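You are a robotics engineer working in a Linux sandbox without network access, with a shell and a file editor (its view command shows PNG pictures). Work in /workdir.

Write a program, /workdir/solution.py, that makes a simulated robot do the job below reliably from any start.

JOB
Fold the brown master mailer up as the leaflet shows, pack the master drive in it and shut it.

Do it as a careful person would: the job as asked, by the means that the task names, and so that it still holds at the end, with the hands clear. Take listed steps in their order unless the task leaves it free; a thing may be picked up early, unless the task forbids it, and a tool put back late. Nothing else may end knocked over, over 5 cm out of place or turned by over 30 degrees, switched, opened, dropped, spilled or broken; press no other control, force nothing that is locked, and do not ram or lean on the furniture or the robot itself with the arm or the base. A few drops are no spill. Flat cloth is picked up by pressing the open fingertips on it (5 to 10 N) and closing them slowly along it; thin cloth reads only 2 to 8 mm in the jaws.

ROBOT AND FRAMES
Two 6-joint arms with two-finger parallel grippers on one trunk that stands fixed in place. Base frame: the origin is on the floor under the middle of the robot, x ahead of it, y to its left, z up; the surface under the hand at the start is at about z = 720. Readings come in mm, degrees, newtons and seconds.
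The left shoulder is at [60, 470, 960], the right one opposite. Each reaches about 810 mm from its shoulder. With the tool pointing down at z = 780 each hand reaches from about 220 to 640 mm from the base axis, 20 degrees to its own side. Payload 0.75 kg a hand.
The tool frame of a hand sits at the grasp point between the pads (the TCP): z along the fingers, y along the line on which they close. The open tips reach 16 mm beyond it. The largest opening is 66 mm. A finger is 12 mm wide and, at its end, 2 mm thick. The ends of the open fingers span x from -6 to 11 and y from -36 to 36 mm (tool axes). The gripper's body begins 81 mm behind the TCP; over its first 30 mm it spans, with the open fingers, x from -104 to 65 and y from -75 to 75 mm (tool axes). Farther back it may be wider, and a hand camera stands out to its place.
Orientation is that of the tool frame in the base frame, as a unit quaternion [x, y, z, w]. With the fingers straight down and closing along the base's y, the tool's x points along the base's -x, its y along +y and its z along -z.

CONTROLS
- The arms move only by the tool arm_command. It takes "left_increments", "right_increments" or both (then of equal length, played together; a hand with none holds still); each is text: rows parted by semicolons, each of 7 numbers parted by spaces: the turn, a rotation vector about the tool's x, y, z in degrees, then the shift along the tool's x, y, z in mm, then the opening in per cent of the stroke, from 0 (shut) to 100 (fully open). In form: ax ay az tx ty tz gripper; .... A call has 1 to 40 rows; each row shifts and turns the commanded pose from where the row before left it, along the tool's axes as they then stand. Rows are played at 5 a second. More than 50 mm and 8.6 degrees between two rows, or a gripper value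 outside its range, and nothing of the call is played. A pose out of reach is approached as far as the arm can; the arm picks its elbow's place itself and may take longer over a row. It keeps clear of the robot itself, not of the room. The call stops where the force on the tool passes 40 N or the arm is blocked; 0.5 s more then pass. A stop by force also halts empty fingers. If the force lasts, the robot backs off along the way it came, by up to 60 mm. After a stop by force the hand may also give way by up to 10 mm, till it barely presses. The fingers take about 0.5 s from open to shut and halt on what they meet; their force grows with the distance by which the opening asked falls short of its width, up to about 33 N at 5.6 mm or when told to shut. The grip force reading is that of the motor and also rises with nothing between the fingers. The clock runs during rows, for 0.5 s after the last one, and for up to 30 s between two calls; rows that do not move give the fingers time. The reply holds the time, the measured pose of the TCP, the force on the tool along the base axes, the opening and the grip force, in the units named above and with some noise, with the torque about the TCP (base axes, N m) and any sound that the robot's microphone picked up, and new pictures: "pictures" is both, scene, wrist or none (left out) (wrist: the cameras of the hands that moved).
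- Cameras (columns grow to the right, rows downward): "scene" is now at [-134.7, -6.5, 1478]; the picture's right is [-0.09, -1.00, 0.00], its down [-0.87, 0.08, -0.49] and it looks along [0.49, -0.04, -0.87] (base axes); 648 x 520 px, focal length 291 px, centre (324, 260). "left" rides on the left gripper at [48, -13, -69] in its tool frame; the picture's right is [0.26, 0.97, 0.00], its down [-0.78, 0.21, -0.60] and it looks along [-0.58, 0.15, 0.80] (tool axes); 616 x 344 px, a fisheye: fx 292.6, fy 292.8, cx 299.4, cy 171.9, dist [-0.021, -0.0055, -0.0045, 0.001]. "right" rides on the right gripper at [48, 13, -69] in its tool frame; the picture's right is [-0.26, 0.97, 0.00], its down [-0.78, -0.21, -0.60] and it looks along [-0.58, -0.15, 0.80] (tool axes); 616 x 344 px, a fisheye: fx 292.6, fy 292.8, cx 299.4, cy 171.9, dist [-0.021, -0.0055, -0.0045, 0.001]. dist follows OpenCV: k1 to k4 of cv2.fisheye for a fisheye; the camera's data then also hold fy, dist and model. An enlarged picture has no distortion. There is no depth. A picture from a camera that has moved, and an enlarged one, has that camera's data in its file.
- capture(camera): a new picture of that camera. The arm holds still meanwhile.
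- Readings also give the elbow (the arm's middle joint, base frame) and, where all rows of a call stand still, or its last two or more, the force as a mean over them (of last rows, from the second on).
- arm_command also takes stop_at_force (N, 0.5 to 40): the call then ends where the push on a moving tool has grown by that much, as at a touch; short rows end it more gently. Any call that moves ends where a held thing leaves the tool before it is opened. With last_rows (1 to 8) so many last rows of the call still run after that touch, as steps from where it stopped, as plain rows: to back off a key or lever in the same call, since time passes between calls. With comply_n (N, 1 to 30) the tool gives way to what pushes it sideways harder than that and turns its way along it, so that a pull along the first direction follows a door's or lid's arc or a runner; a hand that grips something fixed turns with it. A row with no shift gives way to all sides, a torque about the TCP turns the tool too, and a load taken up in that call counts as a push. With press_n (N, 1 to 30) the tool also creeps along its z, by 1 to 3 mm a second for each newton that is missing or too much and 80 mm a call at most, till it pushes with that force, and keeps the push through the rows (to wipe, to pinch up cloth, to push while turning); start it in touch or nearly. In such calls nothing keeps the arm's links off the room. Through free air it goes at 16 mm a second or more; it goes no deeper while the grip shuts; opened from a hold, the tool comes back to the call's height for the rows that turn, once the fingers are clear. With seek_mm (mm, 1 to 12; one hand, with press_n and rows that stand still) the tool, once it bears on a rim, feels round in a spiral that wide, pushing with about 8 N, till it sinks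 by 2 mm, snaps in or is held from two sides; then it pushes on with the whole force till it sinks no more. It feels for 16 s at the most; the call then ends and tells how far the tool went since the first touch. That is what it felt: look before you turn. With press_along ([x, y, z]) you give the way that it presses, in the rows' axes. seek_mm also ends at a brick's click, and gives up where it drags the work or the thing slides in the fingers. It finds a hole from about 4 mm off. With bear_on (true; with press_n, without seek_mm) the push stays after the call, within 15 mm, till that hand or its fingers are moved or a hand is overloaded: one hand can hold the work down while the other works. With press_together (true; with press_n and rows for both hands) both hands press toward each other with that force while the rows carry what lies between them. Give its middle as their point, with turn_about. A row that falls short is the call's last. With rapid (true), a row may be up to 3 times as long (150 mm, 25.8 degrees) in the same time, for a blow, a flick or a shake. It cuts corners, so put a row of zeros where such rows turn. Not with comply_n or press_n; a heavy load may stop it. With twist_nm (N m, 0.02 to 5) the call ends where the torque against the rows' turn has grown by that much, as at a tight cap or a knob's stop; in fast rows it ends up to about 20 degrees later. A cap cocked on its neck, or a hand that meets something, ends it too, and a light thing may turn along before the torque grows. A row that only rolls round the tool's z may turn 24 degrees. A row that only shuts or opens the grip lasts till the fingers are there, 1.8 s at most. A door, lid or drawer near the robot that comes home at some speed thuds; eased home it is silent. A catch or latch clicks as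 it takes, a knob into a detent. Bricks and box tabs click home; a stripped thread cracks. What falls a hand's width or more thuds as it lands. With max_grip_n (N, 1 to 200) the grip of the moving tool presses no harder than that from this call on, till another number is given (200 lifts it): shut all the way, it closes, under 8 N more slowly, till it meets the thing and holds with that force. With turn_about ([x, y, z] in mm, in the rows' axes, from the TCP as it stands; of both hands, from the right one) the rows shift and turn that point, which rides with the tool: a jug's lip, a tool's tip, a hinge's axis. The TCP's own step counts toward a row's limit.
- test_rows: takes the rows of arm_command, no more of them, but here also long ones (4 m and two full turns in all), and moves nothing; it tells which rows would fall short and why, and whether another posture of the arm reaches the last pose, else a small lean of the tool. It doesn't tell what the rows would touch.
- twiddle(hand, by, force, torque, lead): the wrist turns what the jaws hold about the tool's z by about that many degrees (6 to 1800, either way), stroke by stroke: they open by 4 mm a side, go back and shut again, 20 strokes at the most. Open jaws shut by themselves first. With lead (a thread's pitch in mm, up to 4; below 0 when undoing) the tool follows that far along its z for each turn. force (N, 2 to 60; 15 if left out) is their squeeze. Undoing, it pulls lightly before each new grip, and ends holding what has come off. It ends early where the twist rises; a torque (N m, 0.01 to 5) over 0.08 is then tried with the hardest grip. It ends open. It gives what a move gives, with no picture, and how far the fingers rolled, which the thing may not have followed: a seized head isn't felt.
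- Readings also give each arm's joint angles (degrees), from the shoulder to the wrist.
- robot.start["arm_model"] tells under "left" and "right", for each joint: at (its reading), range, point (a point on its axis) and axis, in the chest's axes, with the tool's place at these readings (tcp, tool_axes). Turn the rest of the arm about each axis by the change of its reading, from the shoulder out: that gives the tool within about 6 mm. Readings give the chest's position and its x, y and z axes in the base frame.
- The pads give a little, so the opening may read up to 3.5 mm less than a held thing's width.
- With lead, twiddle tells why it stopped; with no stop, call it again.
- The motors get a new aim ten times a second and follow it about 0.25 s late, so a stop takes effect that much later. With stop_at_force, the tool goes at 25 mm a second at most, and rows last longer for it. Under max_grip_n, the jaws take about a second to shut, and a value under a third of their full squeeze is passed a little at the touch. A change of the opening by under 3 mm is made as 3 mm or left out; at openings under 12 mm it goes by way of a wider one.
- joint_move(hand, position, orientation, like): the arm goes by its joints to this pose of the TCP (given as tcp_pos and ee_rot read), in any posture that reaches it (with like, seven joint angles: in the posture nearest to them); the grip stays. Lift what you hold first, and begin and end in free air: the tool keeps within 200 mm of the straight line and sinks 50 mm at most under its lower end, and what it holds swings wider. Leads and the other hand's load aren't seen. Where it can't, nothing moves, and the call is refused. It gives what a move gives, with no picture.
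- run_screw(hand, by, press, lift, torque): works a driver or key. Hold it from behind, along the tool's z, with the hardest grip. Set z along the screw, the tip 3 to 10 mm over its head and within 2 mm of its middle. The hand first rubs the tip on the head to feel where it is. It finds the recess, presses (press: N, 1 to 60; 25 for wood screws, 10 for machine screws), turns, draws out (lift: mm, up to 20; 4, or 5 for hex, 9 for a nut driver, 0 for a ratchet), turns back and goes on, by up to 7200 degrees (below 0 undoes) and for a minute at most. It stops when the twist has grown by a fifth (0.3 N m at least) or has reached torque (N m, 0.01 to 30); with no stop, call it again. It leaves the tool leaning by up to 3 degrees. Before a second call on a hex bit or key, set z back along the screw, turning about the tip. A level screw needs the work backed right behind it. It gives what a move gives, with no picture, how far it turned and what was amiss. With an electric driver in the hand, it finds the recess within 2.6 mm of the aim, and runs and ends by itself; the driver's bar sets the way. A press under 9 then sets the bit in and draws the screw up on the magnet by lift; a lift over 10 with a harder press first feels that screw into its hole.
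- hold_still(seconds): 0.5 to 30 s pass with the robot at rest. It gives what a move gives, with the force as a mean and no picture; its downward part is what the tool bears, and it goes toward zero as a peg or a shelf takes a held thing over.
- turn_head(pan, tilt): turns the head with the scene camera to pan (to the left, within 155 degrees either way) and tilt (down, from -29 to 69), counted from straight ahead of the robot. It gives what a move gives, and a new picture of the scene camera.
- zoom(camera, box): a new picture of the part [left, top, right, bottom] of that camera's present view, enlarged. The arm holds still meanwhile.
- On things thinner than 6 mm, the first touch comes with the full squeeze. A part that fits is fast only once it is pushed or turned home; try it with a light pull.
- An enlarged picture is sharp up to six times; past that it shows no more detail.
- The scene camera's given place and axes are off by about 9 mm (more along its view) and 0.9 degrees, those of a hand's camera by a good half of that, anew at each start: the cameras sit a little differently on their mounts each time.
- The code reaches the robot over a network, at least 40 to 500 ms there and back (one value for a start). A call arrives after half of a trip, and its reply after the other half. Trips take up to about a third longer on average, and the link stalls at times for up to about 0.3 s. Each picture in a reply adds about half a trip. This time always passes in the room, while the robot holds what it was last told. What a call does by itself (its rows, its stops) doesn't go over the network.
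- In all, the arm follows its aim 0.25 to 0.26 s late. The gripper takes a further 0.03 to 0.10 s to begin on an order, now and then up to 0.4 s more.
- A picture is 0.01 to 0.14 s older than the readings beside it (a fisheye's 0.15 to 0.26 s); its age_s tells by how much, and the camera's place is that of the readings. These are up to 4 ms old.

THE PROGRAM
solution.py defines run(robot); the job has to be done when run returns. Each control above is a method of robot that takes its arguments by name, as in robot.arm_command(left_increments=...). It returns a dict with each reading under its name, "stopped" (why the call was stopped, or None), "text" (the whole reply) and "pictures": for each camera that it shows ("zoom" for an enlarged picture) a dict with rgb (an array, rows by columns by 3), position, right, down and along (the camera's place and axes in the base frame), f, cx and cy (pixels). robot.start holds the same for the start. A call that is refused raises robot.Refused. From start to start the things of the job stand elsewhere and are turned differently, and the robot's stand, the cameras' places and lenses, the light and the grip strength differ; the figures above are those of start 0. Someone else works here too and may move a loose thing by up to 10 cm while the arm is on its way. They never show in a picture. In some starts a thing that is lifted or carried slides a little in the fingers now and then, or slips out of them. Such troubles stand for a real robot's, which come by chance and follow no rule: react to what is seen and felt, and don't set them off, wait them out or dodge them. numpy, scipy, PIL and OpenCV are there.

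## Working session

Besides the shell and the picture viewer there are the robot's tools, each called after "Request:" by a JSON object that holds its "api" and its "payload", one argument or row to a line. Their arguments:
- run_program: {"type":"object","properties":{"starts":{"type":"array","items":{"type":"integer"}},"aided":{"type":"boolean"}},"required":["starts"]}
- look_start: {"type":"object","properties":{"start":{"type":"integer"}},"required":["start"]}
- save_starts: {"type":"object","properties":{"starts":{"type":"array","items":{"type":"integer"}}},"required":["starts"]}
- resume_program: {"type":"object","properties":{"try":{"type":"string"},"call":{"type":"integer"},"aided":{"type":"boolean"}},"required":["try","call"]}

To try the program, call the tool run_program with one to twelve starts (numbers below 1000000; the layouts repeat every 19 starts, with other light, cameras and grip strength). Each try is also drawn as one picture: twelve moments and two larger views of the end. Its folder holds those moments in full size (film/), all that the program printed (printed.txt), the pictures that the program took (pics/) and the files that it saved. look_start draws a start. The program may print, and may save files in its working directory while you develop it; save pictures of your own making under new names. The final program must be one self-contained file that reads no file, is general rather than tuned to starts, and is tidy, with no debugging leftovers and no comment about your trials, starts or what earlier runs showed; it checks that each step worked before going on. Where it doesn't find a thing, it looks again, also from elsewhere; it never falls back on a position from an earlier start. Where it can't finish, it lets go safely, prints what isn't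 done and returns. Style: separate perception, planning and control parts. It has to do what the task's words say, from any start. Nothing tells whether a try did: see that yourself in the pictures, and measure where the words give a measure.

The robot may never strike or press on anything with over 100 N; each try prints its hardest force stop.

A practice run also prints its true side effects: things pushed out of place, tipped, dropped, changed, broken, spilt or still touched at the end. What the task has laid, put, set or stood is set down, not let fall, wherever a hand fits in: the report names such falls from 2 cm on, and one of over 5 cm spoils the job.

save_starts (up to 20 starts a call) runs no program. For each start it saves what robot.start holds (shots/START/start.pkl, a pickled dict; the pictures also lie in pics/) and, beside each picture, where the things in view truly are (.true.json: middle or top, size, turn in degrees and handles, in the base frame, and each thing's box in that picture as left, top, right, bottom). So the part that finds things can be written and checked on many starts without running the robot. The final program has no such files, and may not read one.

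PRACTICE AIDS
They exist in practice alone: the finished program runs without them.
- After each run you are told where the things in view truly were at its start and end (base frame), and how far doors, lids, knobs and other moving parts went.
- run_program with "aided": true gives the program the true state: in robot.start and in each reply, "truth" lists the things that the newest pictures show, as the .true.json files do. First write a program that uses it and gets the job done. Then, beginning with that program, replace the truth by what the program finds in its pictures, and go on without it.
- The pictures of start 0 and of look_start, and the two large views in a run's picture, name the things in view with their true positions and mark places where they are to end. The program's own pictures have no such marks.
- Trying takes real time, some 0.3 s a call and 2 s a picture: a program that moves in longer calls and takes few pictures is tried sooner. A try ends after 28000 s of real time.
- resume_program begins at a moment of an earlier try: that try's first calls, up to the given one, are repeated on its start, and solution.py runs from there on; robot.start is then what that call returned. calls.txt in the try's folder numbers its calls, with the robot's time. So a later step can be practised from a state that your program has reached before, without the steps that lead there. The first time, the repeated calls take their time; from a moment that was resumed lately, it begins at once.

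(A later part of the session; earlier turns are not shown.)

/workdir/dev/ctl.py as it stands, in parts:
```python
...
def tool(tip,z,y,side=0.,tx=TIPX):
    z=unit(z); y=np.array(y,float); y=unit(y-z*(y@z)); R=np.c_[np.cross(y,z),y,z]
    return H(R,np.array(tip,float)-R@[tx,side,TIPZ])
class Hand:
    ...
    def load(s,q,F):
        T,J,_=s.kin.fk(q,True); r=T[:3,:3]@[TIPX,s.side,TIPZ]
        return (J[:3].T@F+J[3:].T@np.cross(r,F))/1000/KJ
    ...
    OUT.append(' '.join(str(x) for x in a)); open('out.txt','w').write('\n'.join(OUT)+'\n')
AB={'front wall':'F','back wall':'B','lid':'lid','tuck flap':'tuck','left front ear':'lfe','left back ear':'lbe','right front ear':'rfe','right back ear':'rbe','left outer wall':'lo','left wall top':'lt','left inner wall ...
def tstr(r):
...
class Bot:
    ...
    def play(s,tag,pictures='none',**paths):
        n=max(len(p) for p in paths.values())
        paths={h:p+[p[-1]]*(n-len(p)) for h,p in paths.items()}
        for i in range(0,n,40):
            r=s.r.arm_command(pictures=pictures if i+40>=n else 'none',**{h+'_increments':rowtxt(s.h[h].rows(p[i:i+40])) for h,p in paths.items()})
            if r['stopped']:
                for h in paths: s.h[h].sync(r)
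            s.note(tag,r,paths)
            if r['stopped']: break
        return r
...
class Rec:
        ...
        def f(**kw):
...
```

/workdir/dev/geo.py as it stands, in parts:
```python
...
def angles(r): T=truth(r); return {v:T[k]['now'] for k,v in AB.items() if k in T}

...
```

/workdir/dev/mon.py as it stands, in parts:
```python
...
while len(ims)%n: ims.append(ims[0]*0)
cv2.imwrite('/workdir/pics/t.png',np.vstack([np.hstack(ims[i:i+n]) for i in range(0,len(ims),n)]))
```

View /workdir/pics/leaf.png

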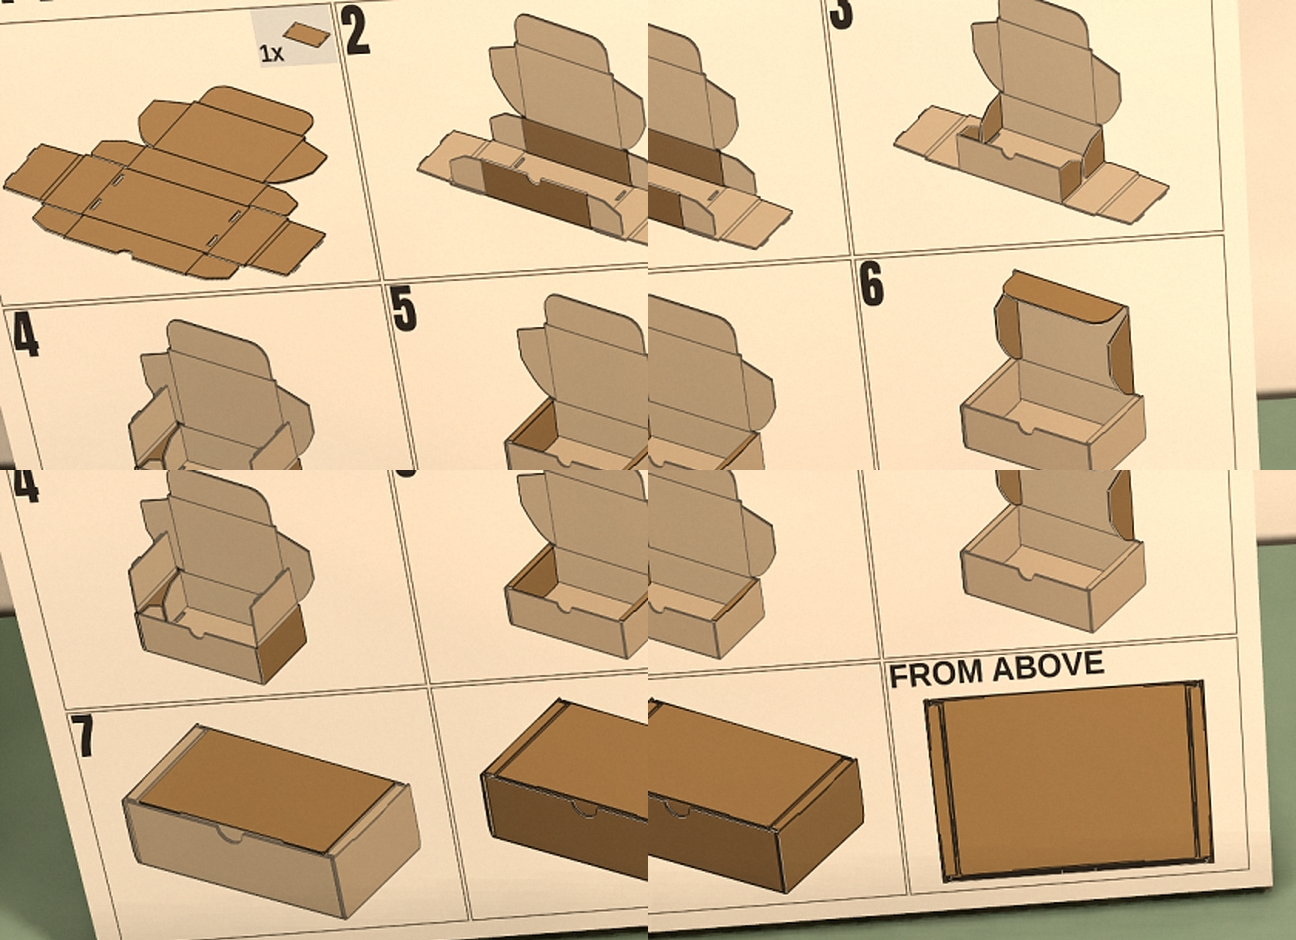

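View /workdir/start0/pics/000_scene.png

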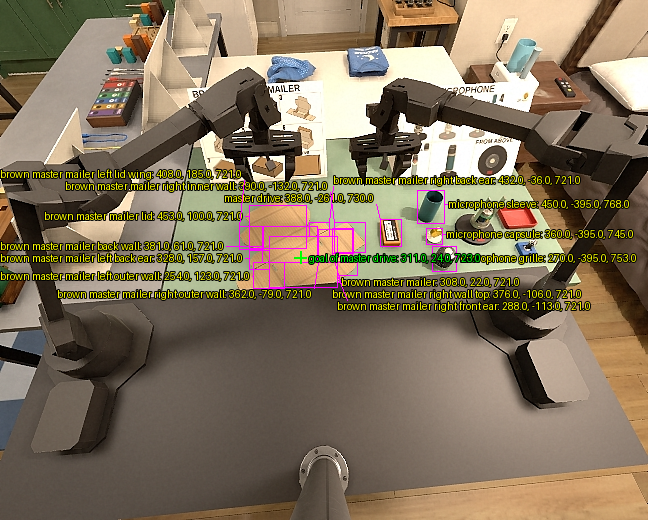

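```bash
cd /workdir; cat runs/018_start14/out.txt | cut -c1-260; ls runs/018_start14; cat runs/018_start14/printed.txt | head -30; python3 -c "
import json
d=json.load(open('shots/0/pics/000_scene.true.json'))
for x in (d if isinstance(d,list) else d.get('things',d)): print(x)
" | cut -c1-330
```

```text
1 2/4 jm [320, -19, 721] y-83 t0 |r tip[ 42.6 166.3 120.5] err[0. 0. 0.] F[ 1. -4.  1.] o66 
2 4/8 jm [320, -19, 721] y-83 t0 |l tip[-130.   175.4   86.1] err[0. 0. 0.] F[-1.  1.  1.] o66 
3 6/11 hover [320, -19, 721] y-83 t0 |r tip[ 37.5 172.9  20.2] err[-2.4  0.9  0.1] F[ 3. -4.  2.] o0 
4 9/18 press [321, -19, 722] y-83 t0 |r tip[ 37.3 174.3   5.7] err[-2.6  2.1  2.6] F[ 1. -1. 24.] o0 
5 0/20 scene [321, -19, 722] y-83 t0 
6 11/24 hover [321, -19, 722] y-83 t0 |l tip[-123.3  176.6   13. ] err[ 0.6  0.6 -2. ] F[-2. -2.  1.] o66 
7 13/28 touch [321, -19, 722] y-83 t0 |l tip[-122.   178.8   -1.6] err[ 1.8  2.8 -0.4] F[-3. -1. 10.] o66 
8 15/34 slide [321, -19, 722] y-83 t0 |l tip[-121.5  178.9   -1.5] err[-2.4  2.8  0. ] F[-11.  -4.   7.] o66 
9 17/39 arc [321, -19, 722] y-83 t0 lw=0.7 |l tip[-121.1  179.1   -1.2] err[-2.1  3.1 -1.2] F[-10.   2.  -3.] o66 
10 18/42 arc [322, -20, 722] y-83 t0 lw=12 |l tip[-118.8  180.4    7.2] err[-0.6  4.3  1.4] F[-11.   1.  -2.] o66 
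11 19/45 arc [322, -20, 722] y-83 t0 lw=23 |l tip[-116.3  180.7   15.3] err[0.4 4.7 3.8] F[-13.  -1.   0.] o66 
12 21/47 arc [322, -20, 722] y-83 t0 lw=38 |l tip[-110.5  180.8   24.9] err[4.  4.5 8.8] F[-10.  -0.   3.] o66 
13 22/50 arc [322, -20, 722] y-83 t0 lw=50 |l tip[-104.6  180.8   31.4] err[ 7.3  4.  11. ] F[-4.  4.  0.] o66 
14 23/52 arc [322, -20, 722] y-83 t0 lw=22 |l tip[-84.  160.9  38.4] err[ 24.5 -16.4  13.1] F[-1. -0. -1.] o66 
15 26/56 off [322, -20, 722] y-83 t0 lw=22 |l tip[-136.6  175.1   12.3] err[-1.4 -0.8  0.3] F[0. 1. 1.] o66 
16 30/64 hover [317, -24, 722] y-84 t0 lw=22 |r tip[ 62.4 -16.2  17.9] err[ 0.3  1.8 -2.1] F[-2.  2. -3.] o0 
17 32/70 press [318, -22, 721] y-84 t0 lw=22 |r tip[ 60.8 -15.4   5.2] err[-1.1  2.6  1.1] F[ 3. -2. 19.] o0 
18 0/73 scene [318, -22, 721] y-84 t0 lw=22 
19 35/78 under [318, -22, 721] y-84 t0 lw=22 |l tip[-101.4  177.     2.7] err[-1.3  1.1 -0.3] F[-2. -3.  2.] o66 
20 0/80 zoom [318, -22, 721] y-84 t0 lw=22 
21 39/91 pinch [317, -22, 721] y-84 t0 B=2.4 lid=1.3 lw=36 |l tip[-88.4 175.2  18.6] err[-0.8  0.4  0.7] F[2. 3. 0.] o2 
22 0/93 zoom [317, -22, 721] y-84 t0 B=2.4 lid=1.3 lw=36 
23 41/97 fold (15, 0, 30) [316, -21, 721] y-83 t0 B=9.1 lid=2.7 lw=31 |l tip[-89.9 170.   35. ] err[-1.6 -0.3 -3.6] F[ 2.  4. -5.] o2 
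24 43/106 fold (40, 0, 10) [317, -21, 721] y-83 t0 B=27 lid=11 lw=13 |l tip[-91.6 148.   76.7] err[-1.7  1.3 -3.2] F[0. 1. 0.] o2 
25 45/112 fold (70, -10, 0) [316, -21, 721] y-83 t0 B=48 lid=10 lw=4.0 |l tip[-93.8 116.5 107.4] err[-3.8  8.2 -1.4] F[ 2.  4. -5.] o2 
26 47/118 fold (100, -30, 0) [315, -21, 721] y-82 t0 B=64 lid=7.2 lw=3.9 |l tip[-95.7  86.9 123.3] err[-5.8 16.2  6.9] F[2. 6. 0.] o2 
27 48/124 fold (130, -50, 0) [315, -21, 721] y-82 t0 B=72 lid=10.0 lw=5.3 |l tip[-95.3  62.9 130.6] err[-5.4 27.8 22.2] F[ 1.  7. 18.] o2 
28 50/129 fold (155, -70, 0) [315, -21, 721] y-82 t0 B=46 lid=61 lw=6.9 |l tip[-95.1  50.9 114. ] err[-5.2 35.1 22.9] F[ 3. 11. 13.] o6 
29 51/136 fold (168, -82, 0) [309, -20, 721] y-78 t0 B=17 lid=94 lw=3.1 |l tip[-101.3   47.8   90. ] err[-11.3  36.9  10.7] F[-4.  9.  8.] o7 
30 0/139 zoom [308, -20, 721] y-78 t0 B=16 lid=95 lw=3.1 
31 58/158 still [308, -20, 721] y-78 t0 B=15 lid=96 lw=2.7 
32 60/166 back (130, -62, 0) [308, -20, 721] y-77 t0 B=31 lid=54 lw=1.6 |l tip[-105.4   74.9  105.7] err[-15.4  26.2   2. ] F[-8.  4.  1.] o5 
33 62/172 back (95, -40, 0) [310, -21, 722] y-79 t0 B=47 lid=11 lw=2.3 |l tip[-103.   105.   105.1] err[-13.   14.2  -3.4] F[-7.  1.  1.] o2 
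34 63/177 open [311, -21, 721] y-79 t0 B=32 lid=30 lw=12 |l tip[-91.3  88.6 105.6] err[-1.2 -1.3 -3. ] F[-1. -2.  1.] o66 
35 65/182 out [311, -21, 721] y-79 t0 B=32 lid=30 lw=12 |l tip[-149.8   90.5  107. ] err[ 0.2  0.5 -1.7] F[ 1.  1. -3.] o66 
36 0/184 zoom [311, -21, 721] y-79 t0 B=32 lid=30 lw=12 
calls.txt
film
film.png
out.txt
pics
printed.txt
rec.pkl
solution.py
{'name': 'brown master mailer', 'centre': [308.0, 22.0, 721.0], 'size': [176.0, 113.0, 3.0], 'yaw': -62.0, 'tilt': 0, 'foot_top_z': [720.0, 723.0], 'box': [269, 236, 337, 287]}
{'name': 'master drive', 'centre': [388.0, -261.0, 730.0], 'size': [96.0, 54.0, 21.0], 'yaw': -3.0, 'tilt': 0, 'foot_top_z': [720.0, 741.0], 'box': [380, 219, 401, 246]}
{'name': 'brown master mailer inside', 'top': [311.0, 24.0, 723.0], 'size': [132.0, 86.0], 'yaw': -62.0}
{'name': 'brown master mailer right inner wall', 'centre': [390.0, -132.0, 721.0], 'handles': [[399.0, -148.0, 721.0]], 'moves': 'turns', 'axis': [-0.88, -0.47, 0.0], 'pivot': [378.0, -109.0, 721.0], 'now': 0.0, 'shut_open': [90.0, 0.0], 'box': [334, 222, 365, 252]}
{'name': 'brown master mailer right wall top', 'centre': [376.0, -106.0, 721.0], 'moves': 'turns', 'axis': [-0.88, -0.47, 0.0], 'pivot': [375.0, -103.0, 721.0], 'now': 0.0, 'shut_open': [90.0, 0.0], 'box': [332, 228, 353, 253]}
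{'name': 'brown master mailer right outer wall', 'centre': [362.0, -79.0, 721.0], 'moves': 'turns', 'axis': [-0.88, -0.47, 0.0], 'pivot': [350.0, -56.0, 721.0], 'now': -0.0, 'shut_open': [90.0, 0.0], 'box': [318, 229, 352, 262]}
{'name': 'brown master mailer right front ear', 'centre': [288.0, -113.0, 721.0], 'handles': [[301.0, -129.0, 721.0]], 'moves': 'turns', 'axis': [-0.88, -0.47, 0.0], 'pivot': [274.0, -93.0, 721.0], 'now': -0.0, 'shut_open': [90.0, 0.0], 'box': [337, 256, 357, 275]}
{'name': 'brown master mailer right back ear', 'centre': [432.0, -36.0, 721.0], 'handles': [[438.0, -55.0, 721.0]], 'moves': 'turns', 'axis': [-0.88, -0.47, 0.0], 'pivot': [422.0, -13.0, 721.0], 'now': 0.0, 'shut_open': [90.0, 0.0], 'box': [309, 222, 329, 236]}
{'name': 'brown master mailer back wall', 'centre': [381.0, 61.0, 721.0], 'moves': 'turns', 'axis': [0.47, -0.88, 0.0], 'pivot': [358.0, 49.0, 721.0], 'now': -0.0, 'shut_open': [90.0, 0.0], 'box': [262, 226, 317, 262]}
{'name': 'microphone sleeve', 'centre': [450.0, -395.0, 768.0], 'size': [54.0, 54.0, 96.0], 'yaw': -90.0, 'tilt': 0, 'foot_top_z': [720.0, 816.0], 'box': [417, 190, 444, 223]}
{'name': 'brown master mailer left back ear', 'centre': [328.0, 157.0, 721.0], 'handles': [[315.0, 173.0, 721.0]], 'moves': 'turns', 'axis': [0.88, 0.47, 0.0], 'pivot': [342.0, 136.0, 721.0], 'now': 0.0, 'shut_open': [90.0, 0.0], 'box': [249, 250, 269, 269]}
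{'name': 'brown master mailer left outer wall', 'centre': [254.0, 123.0, 721.0], 'moves': 'turns', 'axis': [0.88, 0.47, 0.0], 'pivot': [266.0, 100.0, 721.0], 'now': -0.0, 'shut_open': [90.0, 0.0], 'box': [253, 262, 284, 288]}
{'name': 'microphone grille', 'centre': [270.0, -395.0, 753.0], 'size': [54.0, 54.0, 67.0], 'yaw': -90.0, 'tilt': 0, 'foot_top_z': [720.0, 787.0], 'box': [432, 246, 456, 271]}
{'name': 'brown master mailer lid', 'centre': [453.0, 100.0, 721.0], 'moves': 'turns', 'axis': [0.47, -0.88, 0.0], 'pivot': [404.0, 74.0, 721.0], 'now': -0.0, 'shut_open': [90.0, 0.0], 'box': [249, 205, 306, 248]}
{'name': 'microphone capsule', 'centre': [360.0, -395.0, 745.0], 'size': [47.0, 47.0, 50.0], 'yaw': -90.0, 'tilt': 0, 'foot_top_z': [720.0, 770.0], 'box': [426, 228, 442, 244]}
{'name': 'brown master mailer left lid wing', 'centre': [408.0, 185.0, 721.0], 'handles': [[411.0, 206.0, 721.0]], 'moves': 'turns', 'axis': [0.88, 0.47, 0.0], 'pivot': [415.0, 167.0, 721.0], 'now': 0.0, 'shut_open': [90.0, 0.0], 'box': [239, 226, 263, 249]}
```

```bash
cd /workdir; python3 -c "
import pickle,numpy as np
np.set_printoptions(precision=3,suppress=True,linewidth=200)
s=pickle.load(open('shots/12/start.pkl','rb'))
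print(s.keys())
for h in ('left','right'):
  m=s['arm_model'][h]
  for k,v in m.items(): print(h,k,v)
L=pickle.load(open('runs/018_start14/rec.pkl','rb'))
print(L[4][2]['text']); print(L[4][2].keys())
print(L[5][2].keys(),L[5][2]['text'])
import mujoco; print(mujoco.__version__)
"; for g in egl osmesa; do MUJOCO_GL=$g python3 -c "
import mujoco
m=mujoco.MjModel.from_xml_string('<mujoco/>'); r=mujoco.Renderer(m); print('ok')" 2>&1 | tail -1; done; cat dev/lay.py | head -40
```

```text
dict_keys(['stopped', 'text', 'time', 'left_tcp_pos', 'left_ee_rot', 'left_wrist_force', 'left_wrist_torque', 'left_opening', 'left_grasp_force', 'left_joint angles', 'left_elbow', 'right_tcp_pos', 'right_ee_rot', 'right_wrist_force', 'right_wrist_torque', 'right_opening', 'right_grasp_force', 'right_joint angles', 'right_elbow', 'chest position', 'chest axes', 'head pan, tilt', 'pictures', 'arm_model'])
left at [42.27, 13.76, 0.0, 80.66, -0.05, 86.5, 42.02]
left range [[-175.0, 175.0], [-104.0, 70.0], [0.0, 0.0], [2.0, 178.0], [-175.0, 175.0], [-105.0, 126.0], [-175.0, 175.0]]
left point [[60.0, 470.0, -48.1], [60.0, 470.0, 0.0], [60.0, 470.0, 0.0], [155.6, 383.1, 277.2], [303.2, 249.0, 261.8], [376.9, 181.9, 254.1], [375.7, 183.1, 149.4]]
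left axis [[0.0, 0.0, -1.0], [0.6727, 0.74, 0.0], [0.0, 0.0, 0.0], [0.6727, 0.74, 0.0], [-0.7377, 0.6707, 0.0771], [0.6727, 0.7399, 0.0009], [0.0113, -0.0115, 0.9999]]
left slides [False, False, False, False, False, False, False]
left tcp [374.7, 184.2, 54.4]
left tool_axes [[-0.9999, 0.0036, 0.0106], [0.0037, 0.9999, 0.0115], [-0.0105, 0.0115, -0.9999]]
right at [52.05, 16.94, 0.0, 79.44, -0.02, 84.6, 51.81]
right range [[-175.0, 175.0], [-104.0, 70.0], [0.0, 0.0], [2.0, 178.0], [-175.0, 175.0], [-105.0, 126.0], [-175.0, 175.0]]
right point [[60.0, -470.0, -48.0], [60.0, -470.0, 0.0], [60.0, -470.0, 0.0], [148.8, -356.1, 269.6], [271.0, -199.4, 247.4], [332.2, -121.0, 236.3], [331.1, -122.5, 131.5]]
right axis [[0.0, 0.0, 1.0], [-0.7885, 0.615, 0.0], [0.0, 0.0, 0.0], [-0.7885, 0.615, 0.0], [0.6112, 0.7836, -0.1112], [-0.7886, 0.615, -0.0003], [-0.0103, -0.0137, -0.9999]]
right slides [False, False, False, False, False, False, False]
right tcp [330.2, -123.8, 36.5]
right tool_axes [[-0.9999, -0.0034, 0.0096], [-0.0035, 0.9999, -0.0137], [-0.0095, -0.0137, -0.9999]]
time: 9.3
left_tcp_pos: [484.9, 104.1, 831.0]
left_ee_rot: [-0.058, 0.984, -0.168, 0.006]
left_wrist_force: [0.4, -0.1, 0.6]
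left_wrist_torque: [0.06, 0.02, -0.06]
left_opening: 66.0
left_grasp_force: 0.0
left_joint angles: [35.6, 41.4, 0.0, 73.4, 18.1, 53.6, 33.0]
left_elbow: [258.0, 328.1, 1145.9]
right_tcp_pos: [497.9, -41.6, 741.0]
right_ee_rot: [0.72, -0.641, -0.194, -0.178]
right_wrist_force: [-1.0, -1.6, 24.1]
right_wrist_torque: [-0.03, -0.03, 0.01]
right_opening: 0.0
right_grasp_force: 25.7
right_joint angles: [36.1, 60.7, 0.0, 57.5, 34.5, 50.8, -80.2]
right_elbow: [295.0, -299.0, 1055.1]
right joints allow a turn about the tool's z of: [250.0, -90.0]
chest position: [-0.4, 0.1, 960.0]
chest axes: [[1.0, 0.0, 0.0005], [0.0, 1.0, 0.0], [-0.0005, 0.0, 1.0]]
head pan, tilt: [-19.2, 68.8]
dict_keys(['stopped', 'text', 'time', 'left_tcp_pos', 'left_ee_rot', 'left_wrist_force', 'left_wrist_torque', 'left_opening', 'left_grasp_force', 'left_joint angles', 'left_elbow', 'right_tcp_pos', 'right_ee_rot', 'right_wrist_force', 'right_wrist_torque', 'right_opening', 'right_grasp_force', 'right_joint angles', 'right_elbow', "right joints allow a turn about the tool's z of", 'chest position', 'chest axes', 'head pan, tilt', 'truth', 'pictures'])
dict_keys(['stopped', 'text', 'taken', 'truth', 'pictures']) taken
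3.10.0
AttributeError: 'NoneType' object has no attribute 'eglQueryString'
AttributeError: 'NoneType' object has no attribute 'glGetError'
exec(open('dev/lib0.py').read())
S=0.36
ys=np.arange(650,-650,-1/S); xs=np.arange(850,0,-1/S)
Y,X=np.meshgrid(ys,xs)
P=np.stack([X,Y,X*0+721],-1).reshape(-1,3)
ims=[]
for s in range(19):
    d=pickle.load(open(f'shots/{s}/start.pkl','rb')); pic=d['pictures']['scene']
    q=proj(pic,P).reshape(X.shape+(2,)).astype(np.float32)
    im=cv2.remap(pic['rgb'],q[...,0]-.5,q[...,1]-.5,cv2.INTER_CUBIC)
    px=lambda x,y:(int((650-y)*S),int((850-x)*S))
    for sg in (1,-1): cv2.circle(im,px(60,470*sg),int(595*S),(255,255,0),1)
    for x in range(200,800,100): cv2.drawMarker(im,px(x,0),(255,0,0),0,6)
    for y in range(-400,500,100): cv2.drawMarker(im,px(300,y),(255,0,0),0,6)
    cv2.putText(im,str(s),(5,20),0,.7,(255,255,255),2)
    ims.append(im)
ims.append(im*0)
cv2.imwrite('pics/lay.png',np.vstack([np.hstack(ims[i:i+4]) for i in range(0,20,4)])[...,::-1])
```

View /workdir/runs/018_start14/film.png

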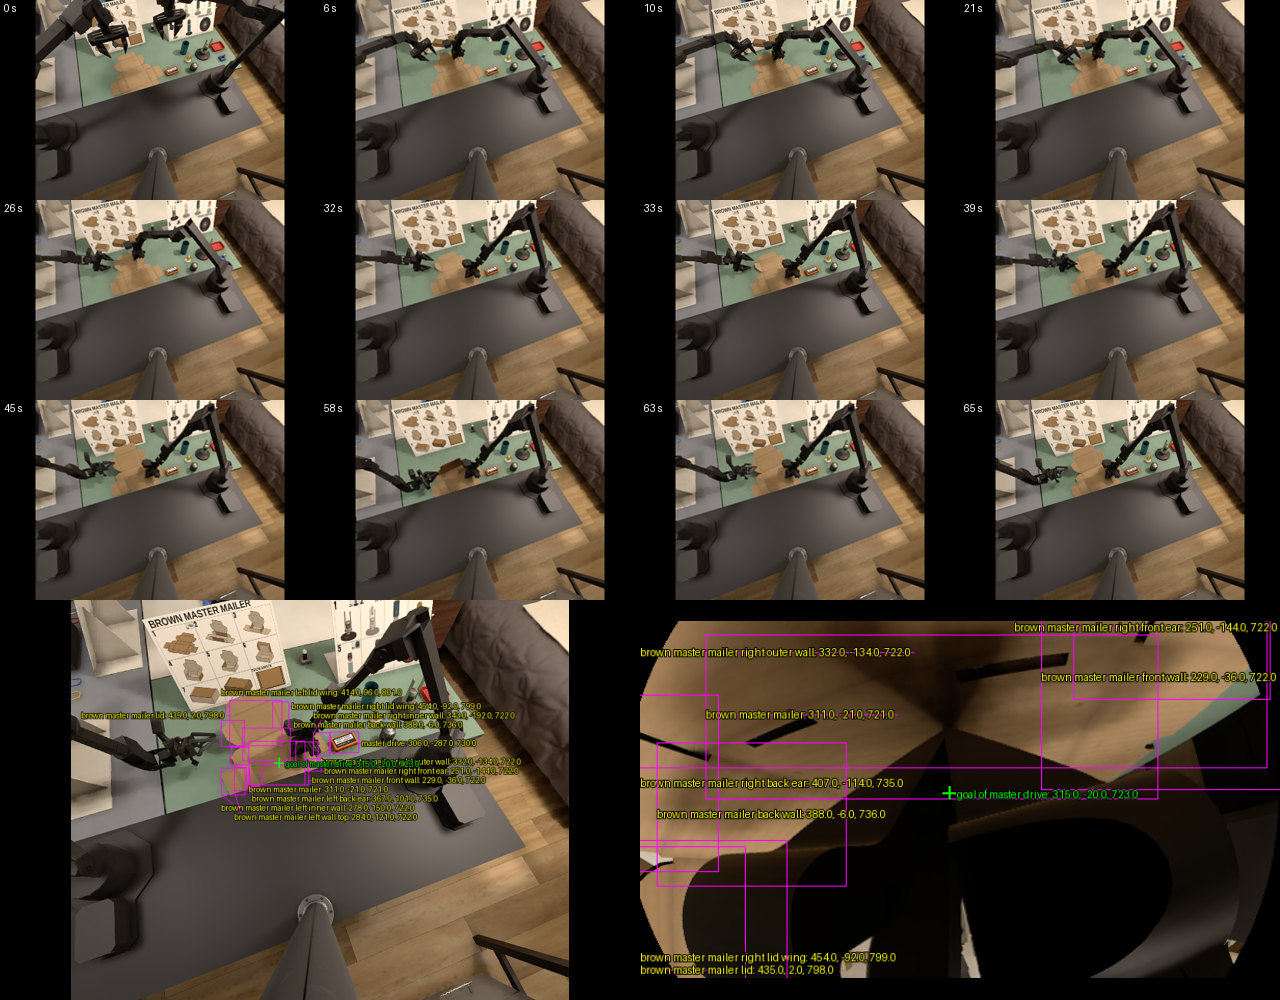

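```bash
mkdir -p /workdir/src && cd /workdir && cat > src/a_math.py <<'EOF'
"""Fold the roll-end mailer, pack the drive in it and shut it.

Parts: geometry and models, perception, planning (tool paths) and control.
Lengths are in mm, angles in degrees and forces in newtons.
"""
import cv2
import numpy as np
from scipy.optimize import least_squares
from scipy.spatial.transform import Rotation

# ======================================================================
# Geometry
# ======================================================================

TABLE_Z = 720.0


def sind(a):
    return np.sin(np.radians(a))


def cosd(a):
    return np.cos(np.radians(a))


def unit(v):
    v = np.asarray(v, float)
    return v / np.linalg.norm(v)


def cross(a, b):
    return np.array([a[1] * b[2] - a[2] * b[1], a[2] * b[0] - a[0] * b[2], a[0] * b[1] - a[1] * b[0]])


def wrap(angle, period=360.0):
    return (angle + period / 2) % period - period / 2


def frame(rot=np.eye(3), pos=(0, 0, 0)):
    out = np.eye(4)
    out[:3, :3], out[:3, 3] = rot, pos
    return out


def shift(*pos):
    return frame(pos=pos)


def turn(axis, angle, about=(0, 0, 0)):
    """Turn by an angle about a unit axis through a point."""
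    x, y, z = axis
    skew = np.array([[0, -z, y], [z, 0, -x], [-y, x, 0]], float)
    rot = np.eye(3) + sind(angle) * skew + (1 - cosd(angle)) * skew @ skew
    return frame(rot, about - rot @ about)


def inverse(pose):
    return frame(pose[:3, :3].T, -pose[:3, :3].T @ pose[:3, 3])


def apply(pose, points):
    return np.asarray(points, float) @ pose[:3, :3].T + pose[:3, 3]


def rotvec(rot):
    return np.degrees(Rotation.from_matrix(rot).as_rotvec())


def spin(vector):
    return Rotation.from_rotvec(np.radians(vector)).as_matrix()


def on_table(x, y, yaw):
    return shift(x, y, TABLE_Z) @ turn((0, 0, 1), yaw)


def yaw_of(pose):
    return np.degrees(np.arctan2(pose[1, 0], pose[0, 0]))

EOF
cat > src/b_model.py <<'EOF'

# ======================================================================
# The mailer: u runs to the right, v towards the lid, z up from the table
# ======================================================================

CARD = 3.0
MID = CARD / 2
HALF_LENGTH, HALF_WIDTH, WALL = 88.3, 56.5, 53.0
LID_HINGE, TUCK_HINGE, TUCK_END = 109.6, 219.2, 266.0
EAR_HINGE, WING_HINGE, WING_EDGE, SIDE_EDGE = 84.8, 77.0, 119.5, 197.0
TOP_HINGE, INNER_HINGE = 141.2, 148.1
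LEFT, RIGHT = -1, 1


def mirrored(outline):
    return [(-u, v) for u, v in reversed(outline)]


def whole(half):
    return half + mirrored(half)


def make_panels():
    """Panel name -> (parent, point on its crease, outward direction, outline in the flat blank)."""
    panels = {
        "base": (None, None, None, whole([(88.3, -56.5), (88.3, 56.5)])),
        "front": ("base", (0, -HALF_WIDTH), (0, -1),
                  whole([(0.1, -99), (5, -100.5), (8.6, -104), (10.2, -109.5), (84.8, -109.5), (84.8, -56.5)])),
        "back": ("base", (0, HALF_WIDTH), (0, 1), whole([(84.8, 56.5), (84.8, 109.6)])),
        "lid": ("back", (0, LID_HINGE), (0, 1), whole([(77, 109.6), (77, 219.2)])),
        "tuck": ("lid", (0, TUCK_HINGE), (0, 1),
                 whole([(71.5, 219.2), (71.5, 245), (69, 254), (62, 262), (52, 266)])),
    }
    ear = [(84.8, 59.6), (132, 59.6), (135.6, 63), (135.6, 91.5), (111, 105.8), (84.8, 107.5)]
    right_half = {
        "back ear": ("back", EAR_HINGE, ear),
        "front ear": ("front", EAR_HINGE, [(u, -v) for u, v in reversed(ear)]),
        "outer": ("base", HALF_LENGTH, [(88.3, -58), (141.2, -58), (141.2, 58), (88.3, 58)]),
        "top": ("outer", TOP_HINGE, [(141.2, -54.5), (148.1, -54.5), (148.1, 54.5), (141.2, 54.5)]),
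        "inner": ("top", INNER_HINGE, [(148.1, -54.5), (197, -51.3), (197, -41), (200, -39), (200, -21), (197, -19),
                                       (197, 19), (200, 21), (200, 39), (197, 41), (197, 51.3), (148.1, 54.5)]),
        "wing": ("lid", WING_HINGE, [(77, 113), (88, 114.5), (101, 128), (111, 142.5), (119.5, 158.5),
                                     (119.5, 198), (77, 213)]),
    }
    for side in (LEFT, RIGHT):
        for name, (parent, hinge, outline) in right_half.items():
            parent = (parent, side) if parent in right_half else parent
            panels[name, side] = (parent, (side * hinge, 0), (side, 0), outline if side > 0 else mirrored(outline))
    return panels


PANELS = make_panels()


def panel_pose(name, angles):
    """Takes points of the flat blank to where they lie at these crease angles."""
    parent, hinge, outward, _ = PANELS[name]
    if parent is None:
        return np.eye(4)
    fold = turn((outward[1], -outward[0], 0), angles.get(name, 0.0), np.array([*hinge, MID]))
    return panel_pose(parent, angles) @ fold


def panel_point(name, angles, u, v, z=0.0):
    return apply(panel_pose(name, angles), (u, v, z))

EOF
cat > src/c_arm.py <<'EOF'

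# ======================================================================
# The arms
# ======================================================================

HAND = {LEFT: "left", RIGHT: "right"}
TIP = np.array([3.0, 0.0, 16.0])
STROKE = 66.0
JOINTS = [0, 1, 3, 4, 5, 6]
STIFFNESS = np.radians([80, 265, 227, 60, 100, 30]) * 1000  # N mm per degree


class Kinematics:
    """Forward and inverse kinematics of one arm, from the robot's own arm model."""

    def __init__(self, model, chest):
        self.home = np.array(model["at"])[JOINTS]
        self.points = np.array(model["point"])[JOINTS] + chest
        self.axes = np.array([unit(model["axis"][j]) for j in JOINTS])
        self.limits = np.array(model["range"])[JOINTS]
        left, _, right = np.linalg.svd(np.array(model["tool_axes"]).T)
        self.tool = frame(left @ right, np.array(model["tcp"]) + chest)

    def chain(self, q):
        """The tool's pose, and each joint's axis and a point on it."""
        pose, axes, points = np.eye(4), [], []
        for axis, point, angle in zip(self.axes, self.points, q - self.home):
            axes.append(pose[:3, :3] @ axis)
            points.append(apply(pose, point))
            pose = pose @ turn(axis, angle, point)
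        return pose @ self.tool, np.array(axes), np.array(points)

    def solve(self, goal, q):
        """Joint angles for a tool pose, next to q, and the distance by which they miss it."""
        q = np.array(q, float)
        for _ in range(60):
            pose, axes, points = self.chain(q)
            error = np.r_[goal[:3, 3] - pose[:3, 3], 200 * np.radians(rotvec(goal[:3, :3] @ pose[:3, :3].T))]
            if np.abs(error).max() < 0.01:
                break
            jacobian = np.vstack([np.cross(axes, pose[:3, 3] - points).T, 200 * axes.T])
            step = np.degrees(np.linalg.solve(jacobian.T @ jacobian + 4 * np.eye(6), jacobian.T @ error))
            q += step * min(1.0, 17 / np.abs(step).max())
        return q, np.abs(error).max()

    def droop(self, q):
        """Per joint: how far it sags under the arm's weight, and half the width of its friction band."""
        pose, axes, points = self.chain(q)
        mass = [0.7 * points[4] + 0.3 * pose[:3, 3] if j < 3 else pose[:3, 3] for j in range(6)]
        lever = np.array([cross(mass[j] - points[j], (0, 0, -1)) @ axes[j] for j in range(6)])
        sag = np.array([0, lever[1] / 453, lever[2] / 541, 0.04 + 0.0038 * lever[3], -0.03, 0.04])
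        band = np.array([0.13, abs(lever[1]) / 579, abs(lever[2]) / 541, 0.32, 0.22, 0.22])
        return sag, band

    def give(self, q, force, at):
        """How far each joint gives way when a point of the tool pushes with this force."""
        pose, axes, points = self.chain(q)
        return np.cross(axes, apply(pose, at) - points) @ force / STIFFNESS

EOF
cat > dev/rep.py <<'EOF'
# local replica of robot + blank (design aid)
import mujoco, pickle, json, sys, os
for _f in ('a_math','b_model','c_arm'): exec(open('/workdir/src/%s.py'%_f).read())
from scipy.spatial import ConvexHull
def pname(n): return n if isinstance(n,str) else ('l ' if n[1]<0 else 'r ')+n[0]
TN={'front':'front wall','back':'back wall','lid':'lid','tuck':'tuck flap','front ear':'front ear','back ear':'back ear','outer':'outer wall','top':'wall top','inner':'inner wall','wing':'lid wing'}
def tname(n): return 'brown master mailer '+(TN[n] if isinstance(n,str) else HAND[n[1]]+' '+TN[n[0]])
def S(v): return ' '.join('%.6f'%x for x in np.ravel(v))
def quat(R): q=Rotation.from_matrix(R).as_quat(); return S([q[3],*q[:3]])
LEN={'front':170,'back':170,'lid':154,'tuck':143,'front ear':48,'back ear':48,'outer':116,'top':109,'inner':109,'wing':100}
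class Refused(Exception): pass
class Replica:
    Refused=Refused
    def __init__(s,start=12,pose=None,drive=None,ang={},seed=0,err=0.,kcrease=2.8e-5,mucard=.5):
        st=pickle.load(open('/workdir/shots/%d/start.pkl'%start,'rb')); tr={x['name']:x for x in json.load(open('/workdir/shots/%d/pics/000_scene.true.json'%start))}
        s.rng=np.random.default_rng(seed); b=tr['brown master mailer']; d=tr['master drive']
        pose=pose or (*b['centre'][:2],b['yaw']); drive=drive or (*d['centre'][:2],d['yaw'])
        s.kin={h:Kinematics(st['arm_model'][h],np.array([0,0,960.])) for h in ('left','right')}
        meshes=[]; 
        def mesh(V): meshes.append('<mesh name="m%d" vertex="%s"/>'%(len(meshes),S(np.array(V)/1000))); return 'm%d'%(len(meshes)-1)
        def body(n):
            par,p,o,out=PANELS[n]; out=np.array(out,float); k=n if isinstance(n,str) else n[0]
            parts=[out]
            if k=='inner': parts=[out[np.abs(out[:,0])<199]]
            if k=='front': parts=[out[(out[:,0]>9)],out[out[:,0]<-9],np.array([(-10,-56.5),(10,-56.5),(10,-100),(-10,-100)])]; parts[0]=np.r_[parts[0],[[10,-56.5]]]; parts[1]=np.r_[parts[1],[[-10,-56.5]]]
            x='<body name="%s"'%pname(n)+(' pos="%s" quat="%s"><freejoint name="box"/>'%(S([pose[0]/1e3,pose[1]/1e3,.72]),quat(turn((0,0,1),pose[2])[:3,:3])) if par is None else
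               '><joint name="%s" pos="%s" axis="%s" armature="4e-5" damping=".004" stiffness="%f" frictionloss="%f" solreffriction=".004 1" solimpfriction=".98 .99 .001"/>'%(pname(n),S([p[0]/1e3,p[1]/1e3,.0015]),S([o[1],-o[0],0]),kcrease*LEN[k]*57.3,kcrease*LEN[k]*7.5))
            for i,P in enumerate(parts): x+='<geom name="%s#%d" type="mesh" mesh="%s" density="170" friction="%f .002 .0001" rgba=".75 .55 .33 1"/>'%(pname(n),i,mesh([(*q,z) for q in P for z in (0,3)]),mucard)
            return x+''.join(body(c) for c in PANELS if PANELS[c][0]==n)+'</body>'
        def box(nm,x,y,z,c='.25 .25 .28'): return '<geom name="%s" type="box" pos="%s" size="%s" rgba="%s 1" mass=".05" friction=".6 .002 .0001"/>'%(nm,S([np.mean(a)/1e3 for a in (x,y,z)]),S([abs(a[1]-a[0])/2e3 for a in (x,y,z)]),c)
        arms='';act=''; s.mount={}
        for h,K in s.kin.items():
            x=''
            for j in range(6):
                x+='<body name="%s%d" gravcomp="1"><joint name="%s%d" pos="%s" axis="%s" armature="%f" damping="%f" solreffriction=".004 1" solimpfriction=".98 .99 .001" frictionloss=".1"/><inertial pos="%s" mass=".3" diaginertia=".001 .001 .001"/>'%(h,j,h,j,S(K.points[j]/1e3),S(K.axes[j]),[.1,.3,.2,.03,.03,.02][j],STIFFNESS[j]*57.3e-3*.09,S(K.points[j]/1e3))
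                if j in(1,2,4): x+='<geom name="%s link%d" type="capsule" fromto="%s" size="%f" rgba=".3 .3 .35 1"/>'%(h,j,S([K.points[j]/1e3,K.points[{1:2,2:4,4:5}[j]]/1e3]),.028)
                act+='<position name="%s%d" joint="%s%d" kp="%f"/>'%(h,j,h,j,STIFFNESS[j]*57.3e-3)
            E=frame(spin(err*s.rng.normal(0,1,3)*[.6,.6,3]),err*s.rng.normal(0,1,3)*[1.2,1.2,.8]); s.mount[h]=E; T=K.tool@E
            x+='<body name="%s tool" gravcomp="1" pos="%s" quat="%s">'%(h,S(T[:3,3]/1e3),quat(T[:3,:3]))
            x+=box(h+' rail',(-25,25),(-75,75),(-100,-75))+box(h+' motor',(-25,25),(-28,28),(-140,-100))+box(h+' d405',(-113,-60),(-22,22),(-142,-98),'.6 .6 .65')+box(h+' mount',(-60,-25),(-18,18),(-130,-100))+box(h+' cam',(25,65),(-22,22),(-93,-70),'.2 .3 .6')
            for g in (1,-1):
                x+='<body name="%s f%d" gravcomp="1"><joint name="%s f%d" type="slide" axis="0 %d 0" range="0 .033" armature=".5" damping="60"/>'%(h,g,h,g,g)
                sec=[(16,-2,10,0,2),(0,-6,13,0,9),(-50,-24,33,5.5,29),(-75,-24,33,8,30)]
                for i in range(3): x+='<geom name="%s finger%d_%d" type="mesh" mesh="%s" mass=".02" friction="1 .005 .0001" condim="4" rgba=".15 .15 .15 1"/>'%(h,g,i,mesh([(a,g*b,z) for z,x0,x1,y0,y1 in sec[i:i+2] for a in (x0,x1) for b in (y0,y1)]))
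                x+='</body>'
            act+='<position name="%s g" joint="%s f1" kp="24000" forcerange="-66 66"/>'%(h,h)
            arms+=x+'</body>'*7
        xml='''<mujoco><compiler angle="radian"/><option timestep=".001" integrator="implicitfast" cone="elliptic" impratio="10"/>
<default><geom solref=".004 1" solimp=".98 .999 .0005"/></default><asset>%s</asset><worldbody>
<geom name="table" type="plane" pos="0 0 .72" size="1 1 .1" friction=".5 .002 .0001" rgba=".45 .6 .45 1"/>%s%s%s%s
<body name="drive" pos="%s" quat="%s"><freejoint name="drive"/><geom name="drive" type="box" size=".048 .027 .0105" mass=".12" friction=".5 .002 .0001" rgba="1 .45 .1 1"/></body></worldbody>
<contact>%s</contact><equality>%s</equality><actuator>%s</actuator></mujoco>'''
        card=body('base')
        xml=xml%(''.join(meshes),box('platform',(-100,178),(-380,380),(760,833),'.5 .5 .5'),box('leaflet',(625,630),(-500,500),(720,960),'.9 .9 .85'),card,arms,S([drive[0]/1e3,drive[1]/1e3,.7306]),quat(turn((0,0,1),drive[2])[:3,:3]),
            ''.join('<exclude body1="%s f1" body2="%s f-1"/><exclude body1="%s4" body2="%s tool"/><exclude body1="%s2" body2="%s4"/>'%((h,)*6) for h in s.kin),''.join('<joint joint1="%s f1" joint2="%s f-1" solref=".004 1"/>'%(h,h) for h in s.kin),act)
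        m=s.m=mujoco.MjModel.from_xml_string(xml); d=s.d=mujoco.MjData(m)
        s.cr=[n for n in PANELS if n!='base']; s.cq=np.array([m.joint(pname(n)).qposadr[0] for n in s.cr]); s.cj=np.array([m.joint(pname(n)).id for n in s.cr]); s.a0=np.array([ang.get(n,0.) for n in s.cr],float); d.qpos[s.cq]=np.radians(s.a0)
        s.jq={h:m.joint(h+'0').qposadr[0] for h in s.kin}; s.jd={h:m.joint(h+'0').dofadr[0] for h in s.kin}; s.ja={h:m.actuator(h+'0').id for h in s.kin}
        s.cmd={h:K.tool.copy() for h,K in s.kin.items()}; s.q={h:K.home.copy() for h,K in s.kin.items()}; s.g={h:66. for h in s.kin}; s.gs=dict(s.g); s.latched=set(); s.events=[]; s.touch={}; s.peak=0
        for h in s.kin: d.qpos[s.jq[h]+6:s.jq[h]+8]=.033; s.aim(h,s.q[h]); s.fric(h)
        s.owner=[m.geom(i).name.split(' ')[0] if m.geom(i).name.split(' ')[0] in s.kin else None for i in range(m.ngeom)]
        s.film=[]; s.wait(.3); s.start=s.reply(); s.start['arm_model']=st['arm_model']; s.start['pictures']=st['pictures']
    def aim(s,h,q): s.d.ctrl[s.ja[h]:s.ja[h]+6]=np.radians(q-s.kin[h].home)
    def fric(s,h):
        sag,band=s.kin[h].droop(s.q[h]); i=s.jd[h]; s.d.qfrc_applied[i:i+6]=sag*STIFFNESS/1e3; s.m.dof_frictionloss[i:i+6]=band*STIFFNESS/1e3
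    def tick(s):
        d=s.d
        for h in s.kin: s.gs[h]+=np.clip(s.g[h]-s.gs[h],-2.6,2.6); d.ctrl[s.ja[h]+6]=(s.gs[h] if s.gs[h]>0 else -3)/2e3
        a=np.degrees(d.qpos[s.cq]); e=a-s.a0; y=np.where(e*s.a0>=0,17+.626*np.abs(s.a0),17+.2*np.abs(s.a0)); ov=np.abs(e)-y
        s.a0+=np.sign(e)*(np.maximum(ov,0)*.02/4.5/1.626+np.maximum(ov-13,0)/1.626*.3)
        sp=s.a0.copy()
        for sd_ in (LEFT,RIGHT):
            ii=[s.cr.index((k,sd_)) for k in ('outer','top','inner')]
            if sd_ not in s.latched and abs(a[ii[0]]-90)<8 and abs(a[ii].sum()-270)<4: s.latched.add(sd_); s.events.append('click'); s.m.jnt_stiffness[s.cj[ii]]=3
            if sd_ in s.latched: sp[ii]=90
        s.m.qpos_spring[s.cq]=np.radians(sp); mujoco.mj_step(s.m,d,20)
    def forces(s):
        F={h:np.zeros(3) for h in s.kin}; f=np.zeros(6); d=s.d
        for i in range(d.ncon):
            c=d.contact[i]; o=s.owner[c.geom1],s.owner[c.geom2]
            if not(o[0] or o[1]): continue
            mujoco.mj_contactForce(s.m,d,i,f); w=c.frame.reshape(3,3).T@f[:3]
            if o[0]: F[o[0]]-=w
            if o[1]: F[o[1]]+=w
            if f[0]>.3:
                n=[s.m.geom(g).name.split('#')[0] for g in (c.geom1,c.geom2)]; n=[x.replace('left ','L.').replace('right ','R.').replace('finger1_','f+').replace('finger-1_','f-') for x in n]
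                k='/'.join(n if o[0] else n[::-1]); s.touch[k]=max(s.touch.get(k,0),f[0])
        return F
    def wait(s,t):
        for i in range(int(t/.02)): s.tick()
    def read(s,h): return np.degrees(s.d.qpos[s.jq[h]:s.jq[h]+6])+s.kin[h].home
    def bpose(s,n): b=s.d.body(n); return frame(b.xmat.reshape(3,3),b.xpos*1e3)
    def truth(s):
        T=s.bpose('base'); out=[dict(name='brown master mailer',centre=list(apply(T,[0,0,1.5])),yaw=round(yaw_of(T),1),tilt=round(np.degrees(np.arccos(min(1,T[2,2])))))]
        D=s.bpose('drive'); out.append(dict(name='master drive',centre=list(D[:3,3]),yaw=yaw_of(D),tilt=round(np.degrees(np.arccos(min(1,D[2,2]))))))
        for n,i in zip(s.cr,s.cq):
            p=PANELS[n][1]; v={'back ear':83.5,'front ear':-83.5}.get(n[0],p[1])
            out.append(dict(name=tname(n),now=np.degrees(s.d.qpos[i]),pivot=list(apply(s.bpose(pname(n)),[p[0],v,1.5]))))
        return out
    def reply(s,stopped=None):
        F=s.forces(); r=dict(stopped=stopped,time=s.d.time,truth=s.truth(),pictures={},text=' '.join(s.events+([stopped] if stopped else [])+['%s:%.0f'%kv for kv in s.touch.items()])); s.events=[]; s.touch={}
        r['chest position']=[0,0,960.]
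        for h,K in s.kin.items():
            q=s.read(h); T=K.chain(q)[0]
            r.update({h+'_tcp_pos':list(T[:3,3]),h+'_ee_rot':list(Rotation.from_matrix(T[:3,:3]).as_quat()),h+'_wrist_force':list(F[h]),h+'_opening':s.d.qpos[s.jq[h]+6]*2e3,h+'_joint angles':list(np.insert(q,2,0))})
        s.film.append(s.d.qpos.copy()); return r
    def follow(s,Q,G,dt=.2):
        n=int(round(dt/.02)); F0=s.forces()
        for i in range(len(next(iter(Q.values())))):
            for h in Q:
                if G: s.g[h]=G[h][i]
            for k in range(n):
                for h in Q: s.aim(h,s.q[h]+(Q[h][i]-s.q[h])*(k+1)/n)
                s.tick()
                if k%3==2:
                    F=s.forces(); f=max(np.linalg.norm(F[h]) for h in Q); s.peak=max(s.peak,f)
                    if f>40:
                        for h in Q: s.q[h]=s.read(h); s.cmd[h]=s.kin[h].chain(s.q[h])[0]; s.aim(h,s.q[h])
                        s.wait(.5); return s.reply('force')
            for h in Q: s.q[h]=Q[h][i]; s.fric(h)
        s.wait(.7); return s.reply()
    def arm_command(s,pictures='none',**kw):
        Q={};G={}
        for h,K in s.kin.items():
            if h+'_increments' not in kw: continue
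            rows=np.array([[float(x) for x in r.split()] for r in kw[h+'_increments'].split(';')]); q=s.q[h]; Q[h]=[]; G[h]=rows[:,6]*.66
            if len(rows)>40 or np.linalg.norm(rows[:,:3],axis=1).max()>8.6 or np.linalg.norm(rows[:,3:6],axis=1).max()>50: raise Refused('rows')
            for r in rows:
                s.cmd[h]=s.cmd[h]@frame(spin(r[:3]),r[3:6]); q,e=K.solve(s.cmd[h],q)
                if e>.5 or (q<K.limits[:,0]).any() or (q>K.limits[:,1]).any(): s.events.append('LIMIT %s %s'%(h,q.round()))
                q=np.clip(q,*K.limits.T); Q[h].append(q)
        return s.follow(Q,G)
    def joint_move(s,hand,position,orientation,like=None):
        T=frame(Rotation.from_quat(orientation).as_matrix(),position); K=s.kin[hand]; q,e=K.solve(T,np.array(like)[JOINTS] if like is not None else s.q[hand])
        if e>.5 or (q<K.limits[:,0]).any() or (q>K.limits[:,1]).any(): raise Refused('joint_move %s'%q.round())
        s.cmd[hand]=T; n=int(np.abs(q-s.q[hand]).max()/12)+4
        return s.follow({hand:[s.q[hand]+(q-s.q[hand])*(i+1)/n for i in range(n)]},None)
    def hold_still(s,seconds): s.wait(seconds); return s.reply()
    def capture(s,camera): r=s.reply(); r['pictures']={'scene':s.start['pictures']['scene']}; return r
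    def zoom(s,camera,box): return s.reply()
    def turn_head(s,pan,tilt): return s.capture('scene')
    def render(s,k,eye=(-260,-330,300),at=(0,0,50),f=1.25,w=440,h=330):
        d=mujoco.MjData(s.m); d.qpos[:]=s.film[k]; mujoco.mj_kinematics(s.m,d); b=d.body('base'); T=on_table(*b.xpos[:2]*1e3,yaw_of(b.xmat.reshape(3,3)))
        E=apply(T,eye); z=unit(apply(T,at)-E); x=unit(np.cross(z,[0,0,1])); y=np.cross(z,x); X,Y=np.meshgrid(np.arange(w)-w/2,np.arange(h)-h/2)
        V=z*f*w+X[...,None]*x+Y[...,None]*y; V/=np.linalg.norm(V,axis=2,keepdims=True); gid=np.zeros(w*h,np.int32); D=np.zeros(w*h); N=np.zeros(w*h*3)
        s.m.geom_group[s.m.geom('platform').id]=3; s.m.geom_group[s.m.geom('leaflet').id]=3
        mujoco.mj_multiRay(s.m,d,E/1e3,V.ravel(),np.array([1,1,1,0,0,0],np.uint8),1,-1,gid,D,N,w*h,10.)
        N=N.reshape(h,w,3); gid=gid.reshape(h,w); im=s.m.geom_rgba[gid][...,:3]*(.55+.45*np.abs(N@unit([-.5,.3,.8])))[...,None]+.05
        bid=s.m.geom_bodyid[gid]; ed=(bid!=np.roll(bid,1,0))|(bid!=np.roll(bid,1,1)); im[ed]*=.3
        im=(np.clip(im,0,1)*255).astype(np.uint8)[...,::-1].copy(); cv2.putText(im,str(k),(4,16),0,.55,(255,255,255),2); return im
    def sheet(s,ks,n=3,**kw):
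        ims=[s.render(k,**kw) for k in ks]
        while len(ims)%n: ims.append(ims[0]*0)
        cv2.imwrite('/workdir/pics/t.png',np.vstack([np.hstack(ims[i:i+n]) for i in range(0,len(ims),n)]))
EOF
python3 -c "
import time
exec(open('dev/rep.py').read())
t=time.time(); r=Replica(12,ang={'back':88,'front':88,('wing',-1):30}); print(time.time()-t); t=time.time(); x=r.hold_still(5); print(time.time()-t,x['left_tcp_pos'],r.kin['left'].tool[:3,3],x['truth'][:4],x['text']); t=time.time(); r.sheet([0,1],eye=(-400,-500,400),at=(0,0,150)); print(time.time()-t)"
```

```text
Traceback (most recent call last):
  File "<string>", line 4, in <module>
    t=time.time(); r=Replica(12,ang={'back':88,'front':88,('wing',-1):30}); print(time.time()-t); t=time.time(); x=r.hold_still(5); print(time.time()-t,x['left_tcp_pos'],r.kin['left'].tool[:3,3],x['truth'][:4],x['text']); t=time.time(); r.sheet([0,1],eye=(-400,-500,400),at=(0,0,150)); print(time.time()-t)
                     ~~~~~~~^^^^^^^^^^^^^^^^^^^^^^^^^^^^^^^^^^^^^^^^^^^^^^
  File "<string>", line 15, in __init__
TypeError: string indices must be integers, not 'str'
```

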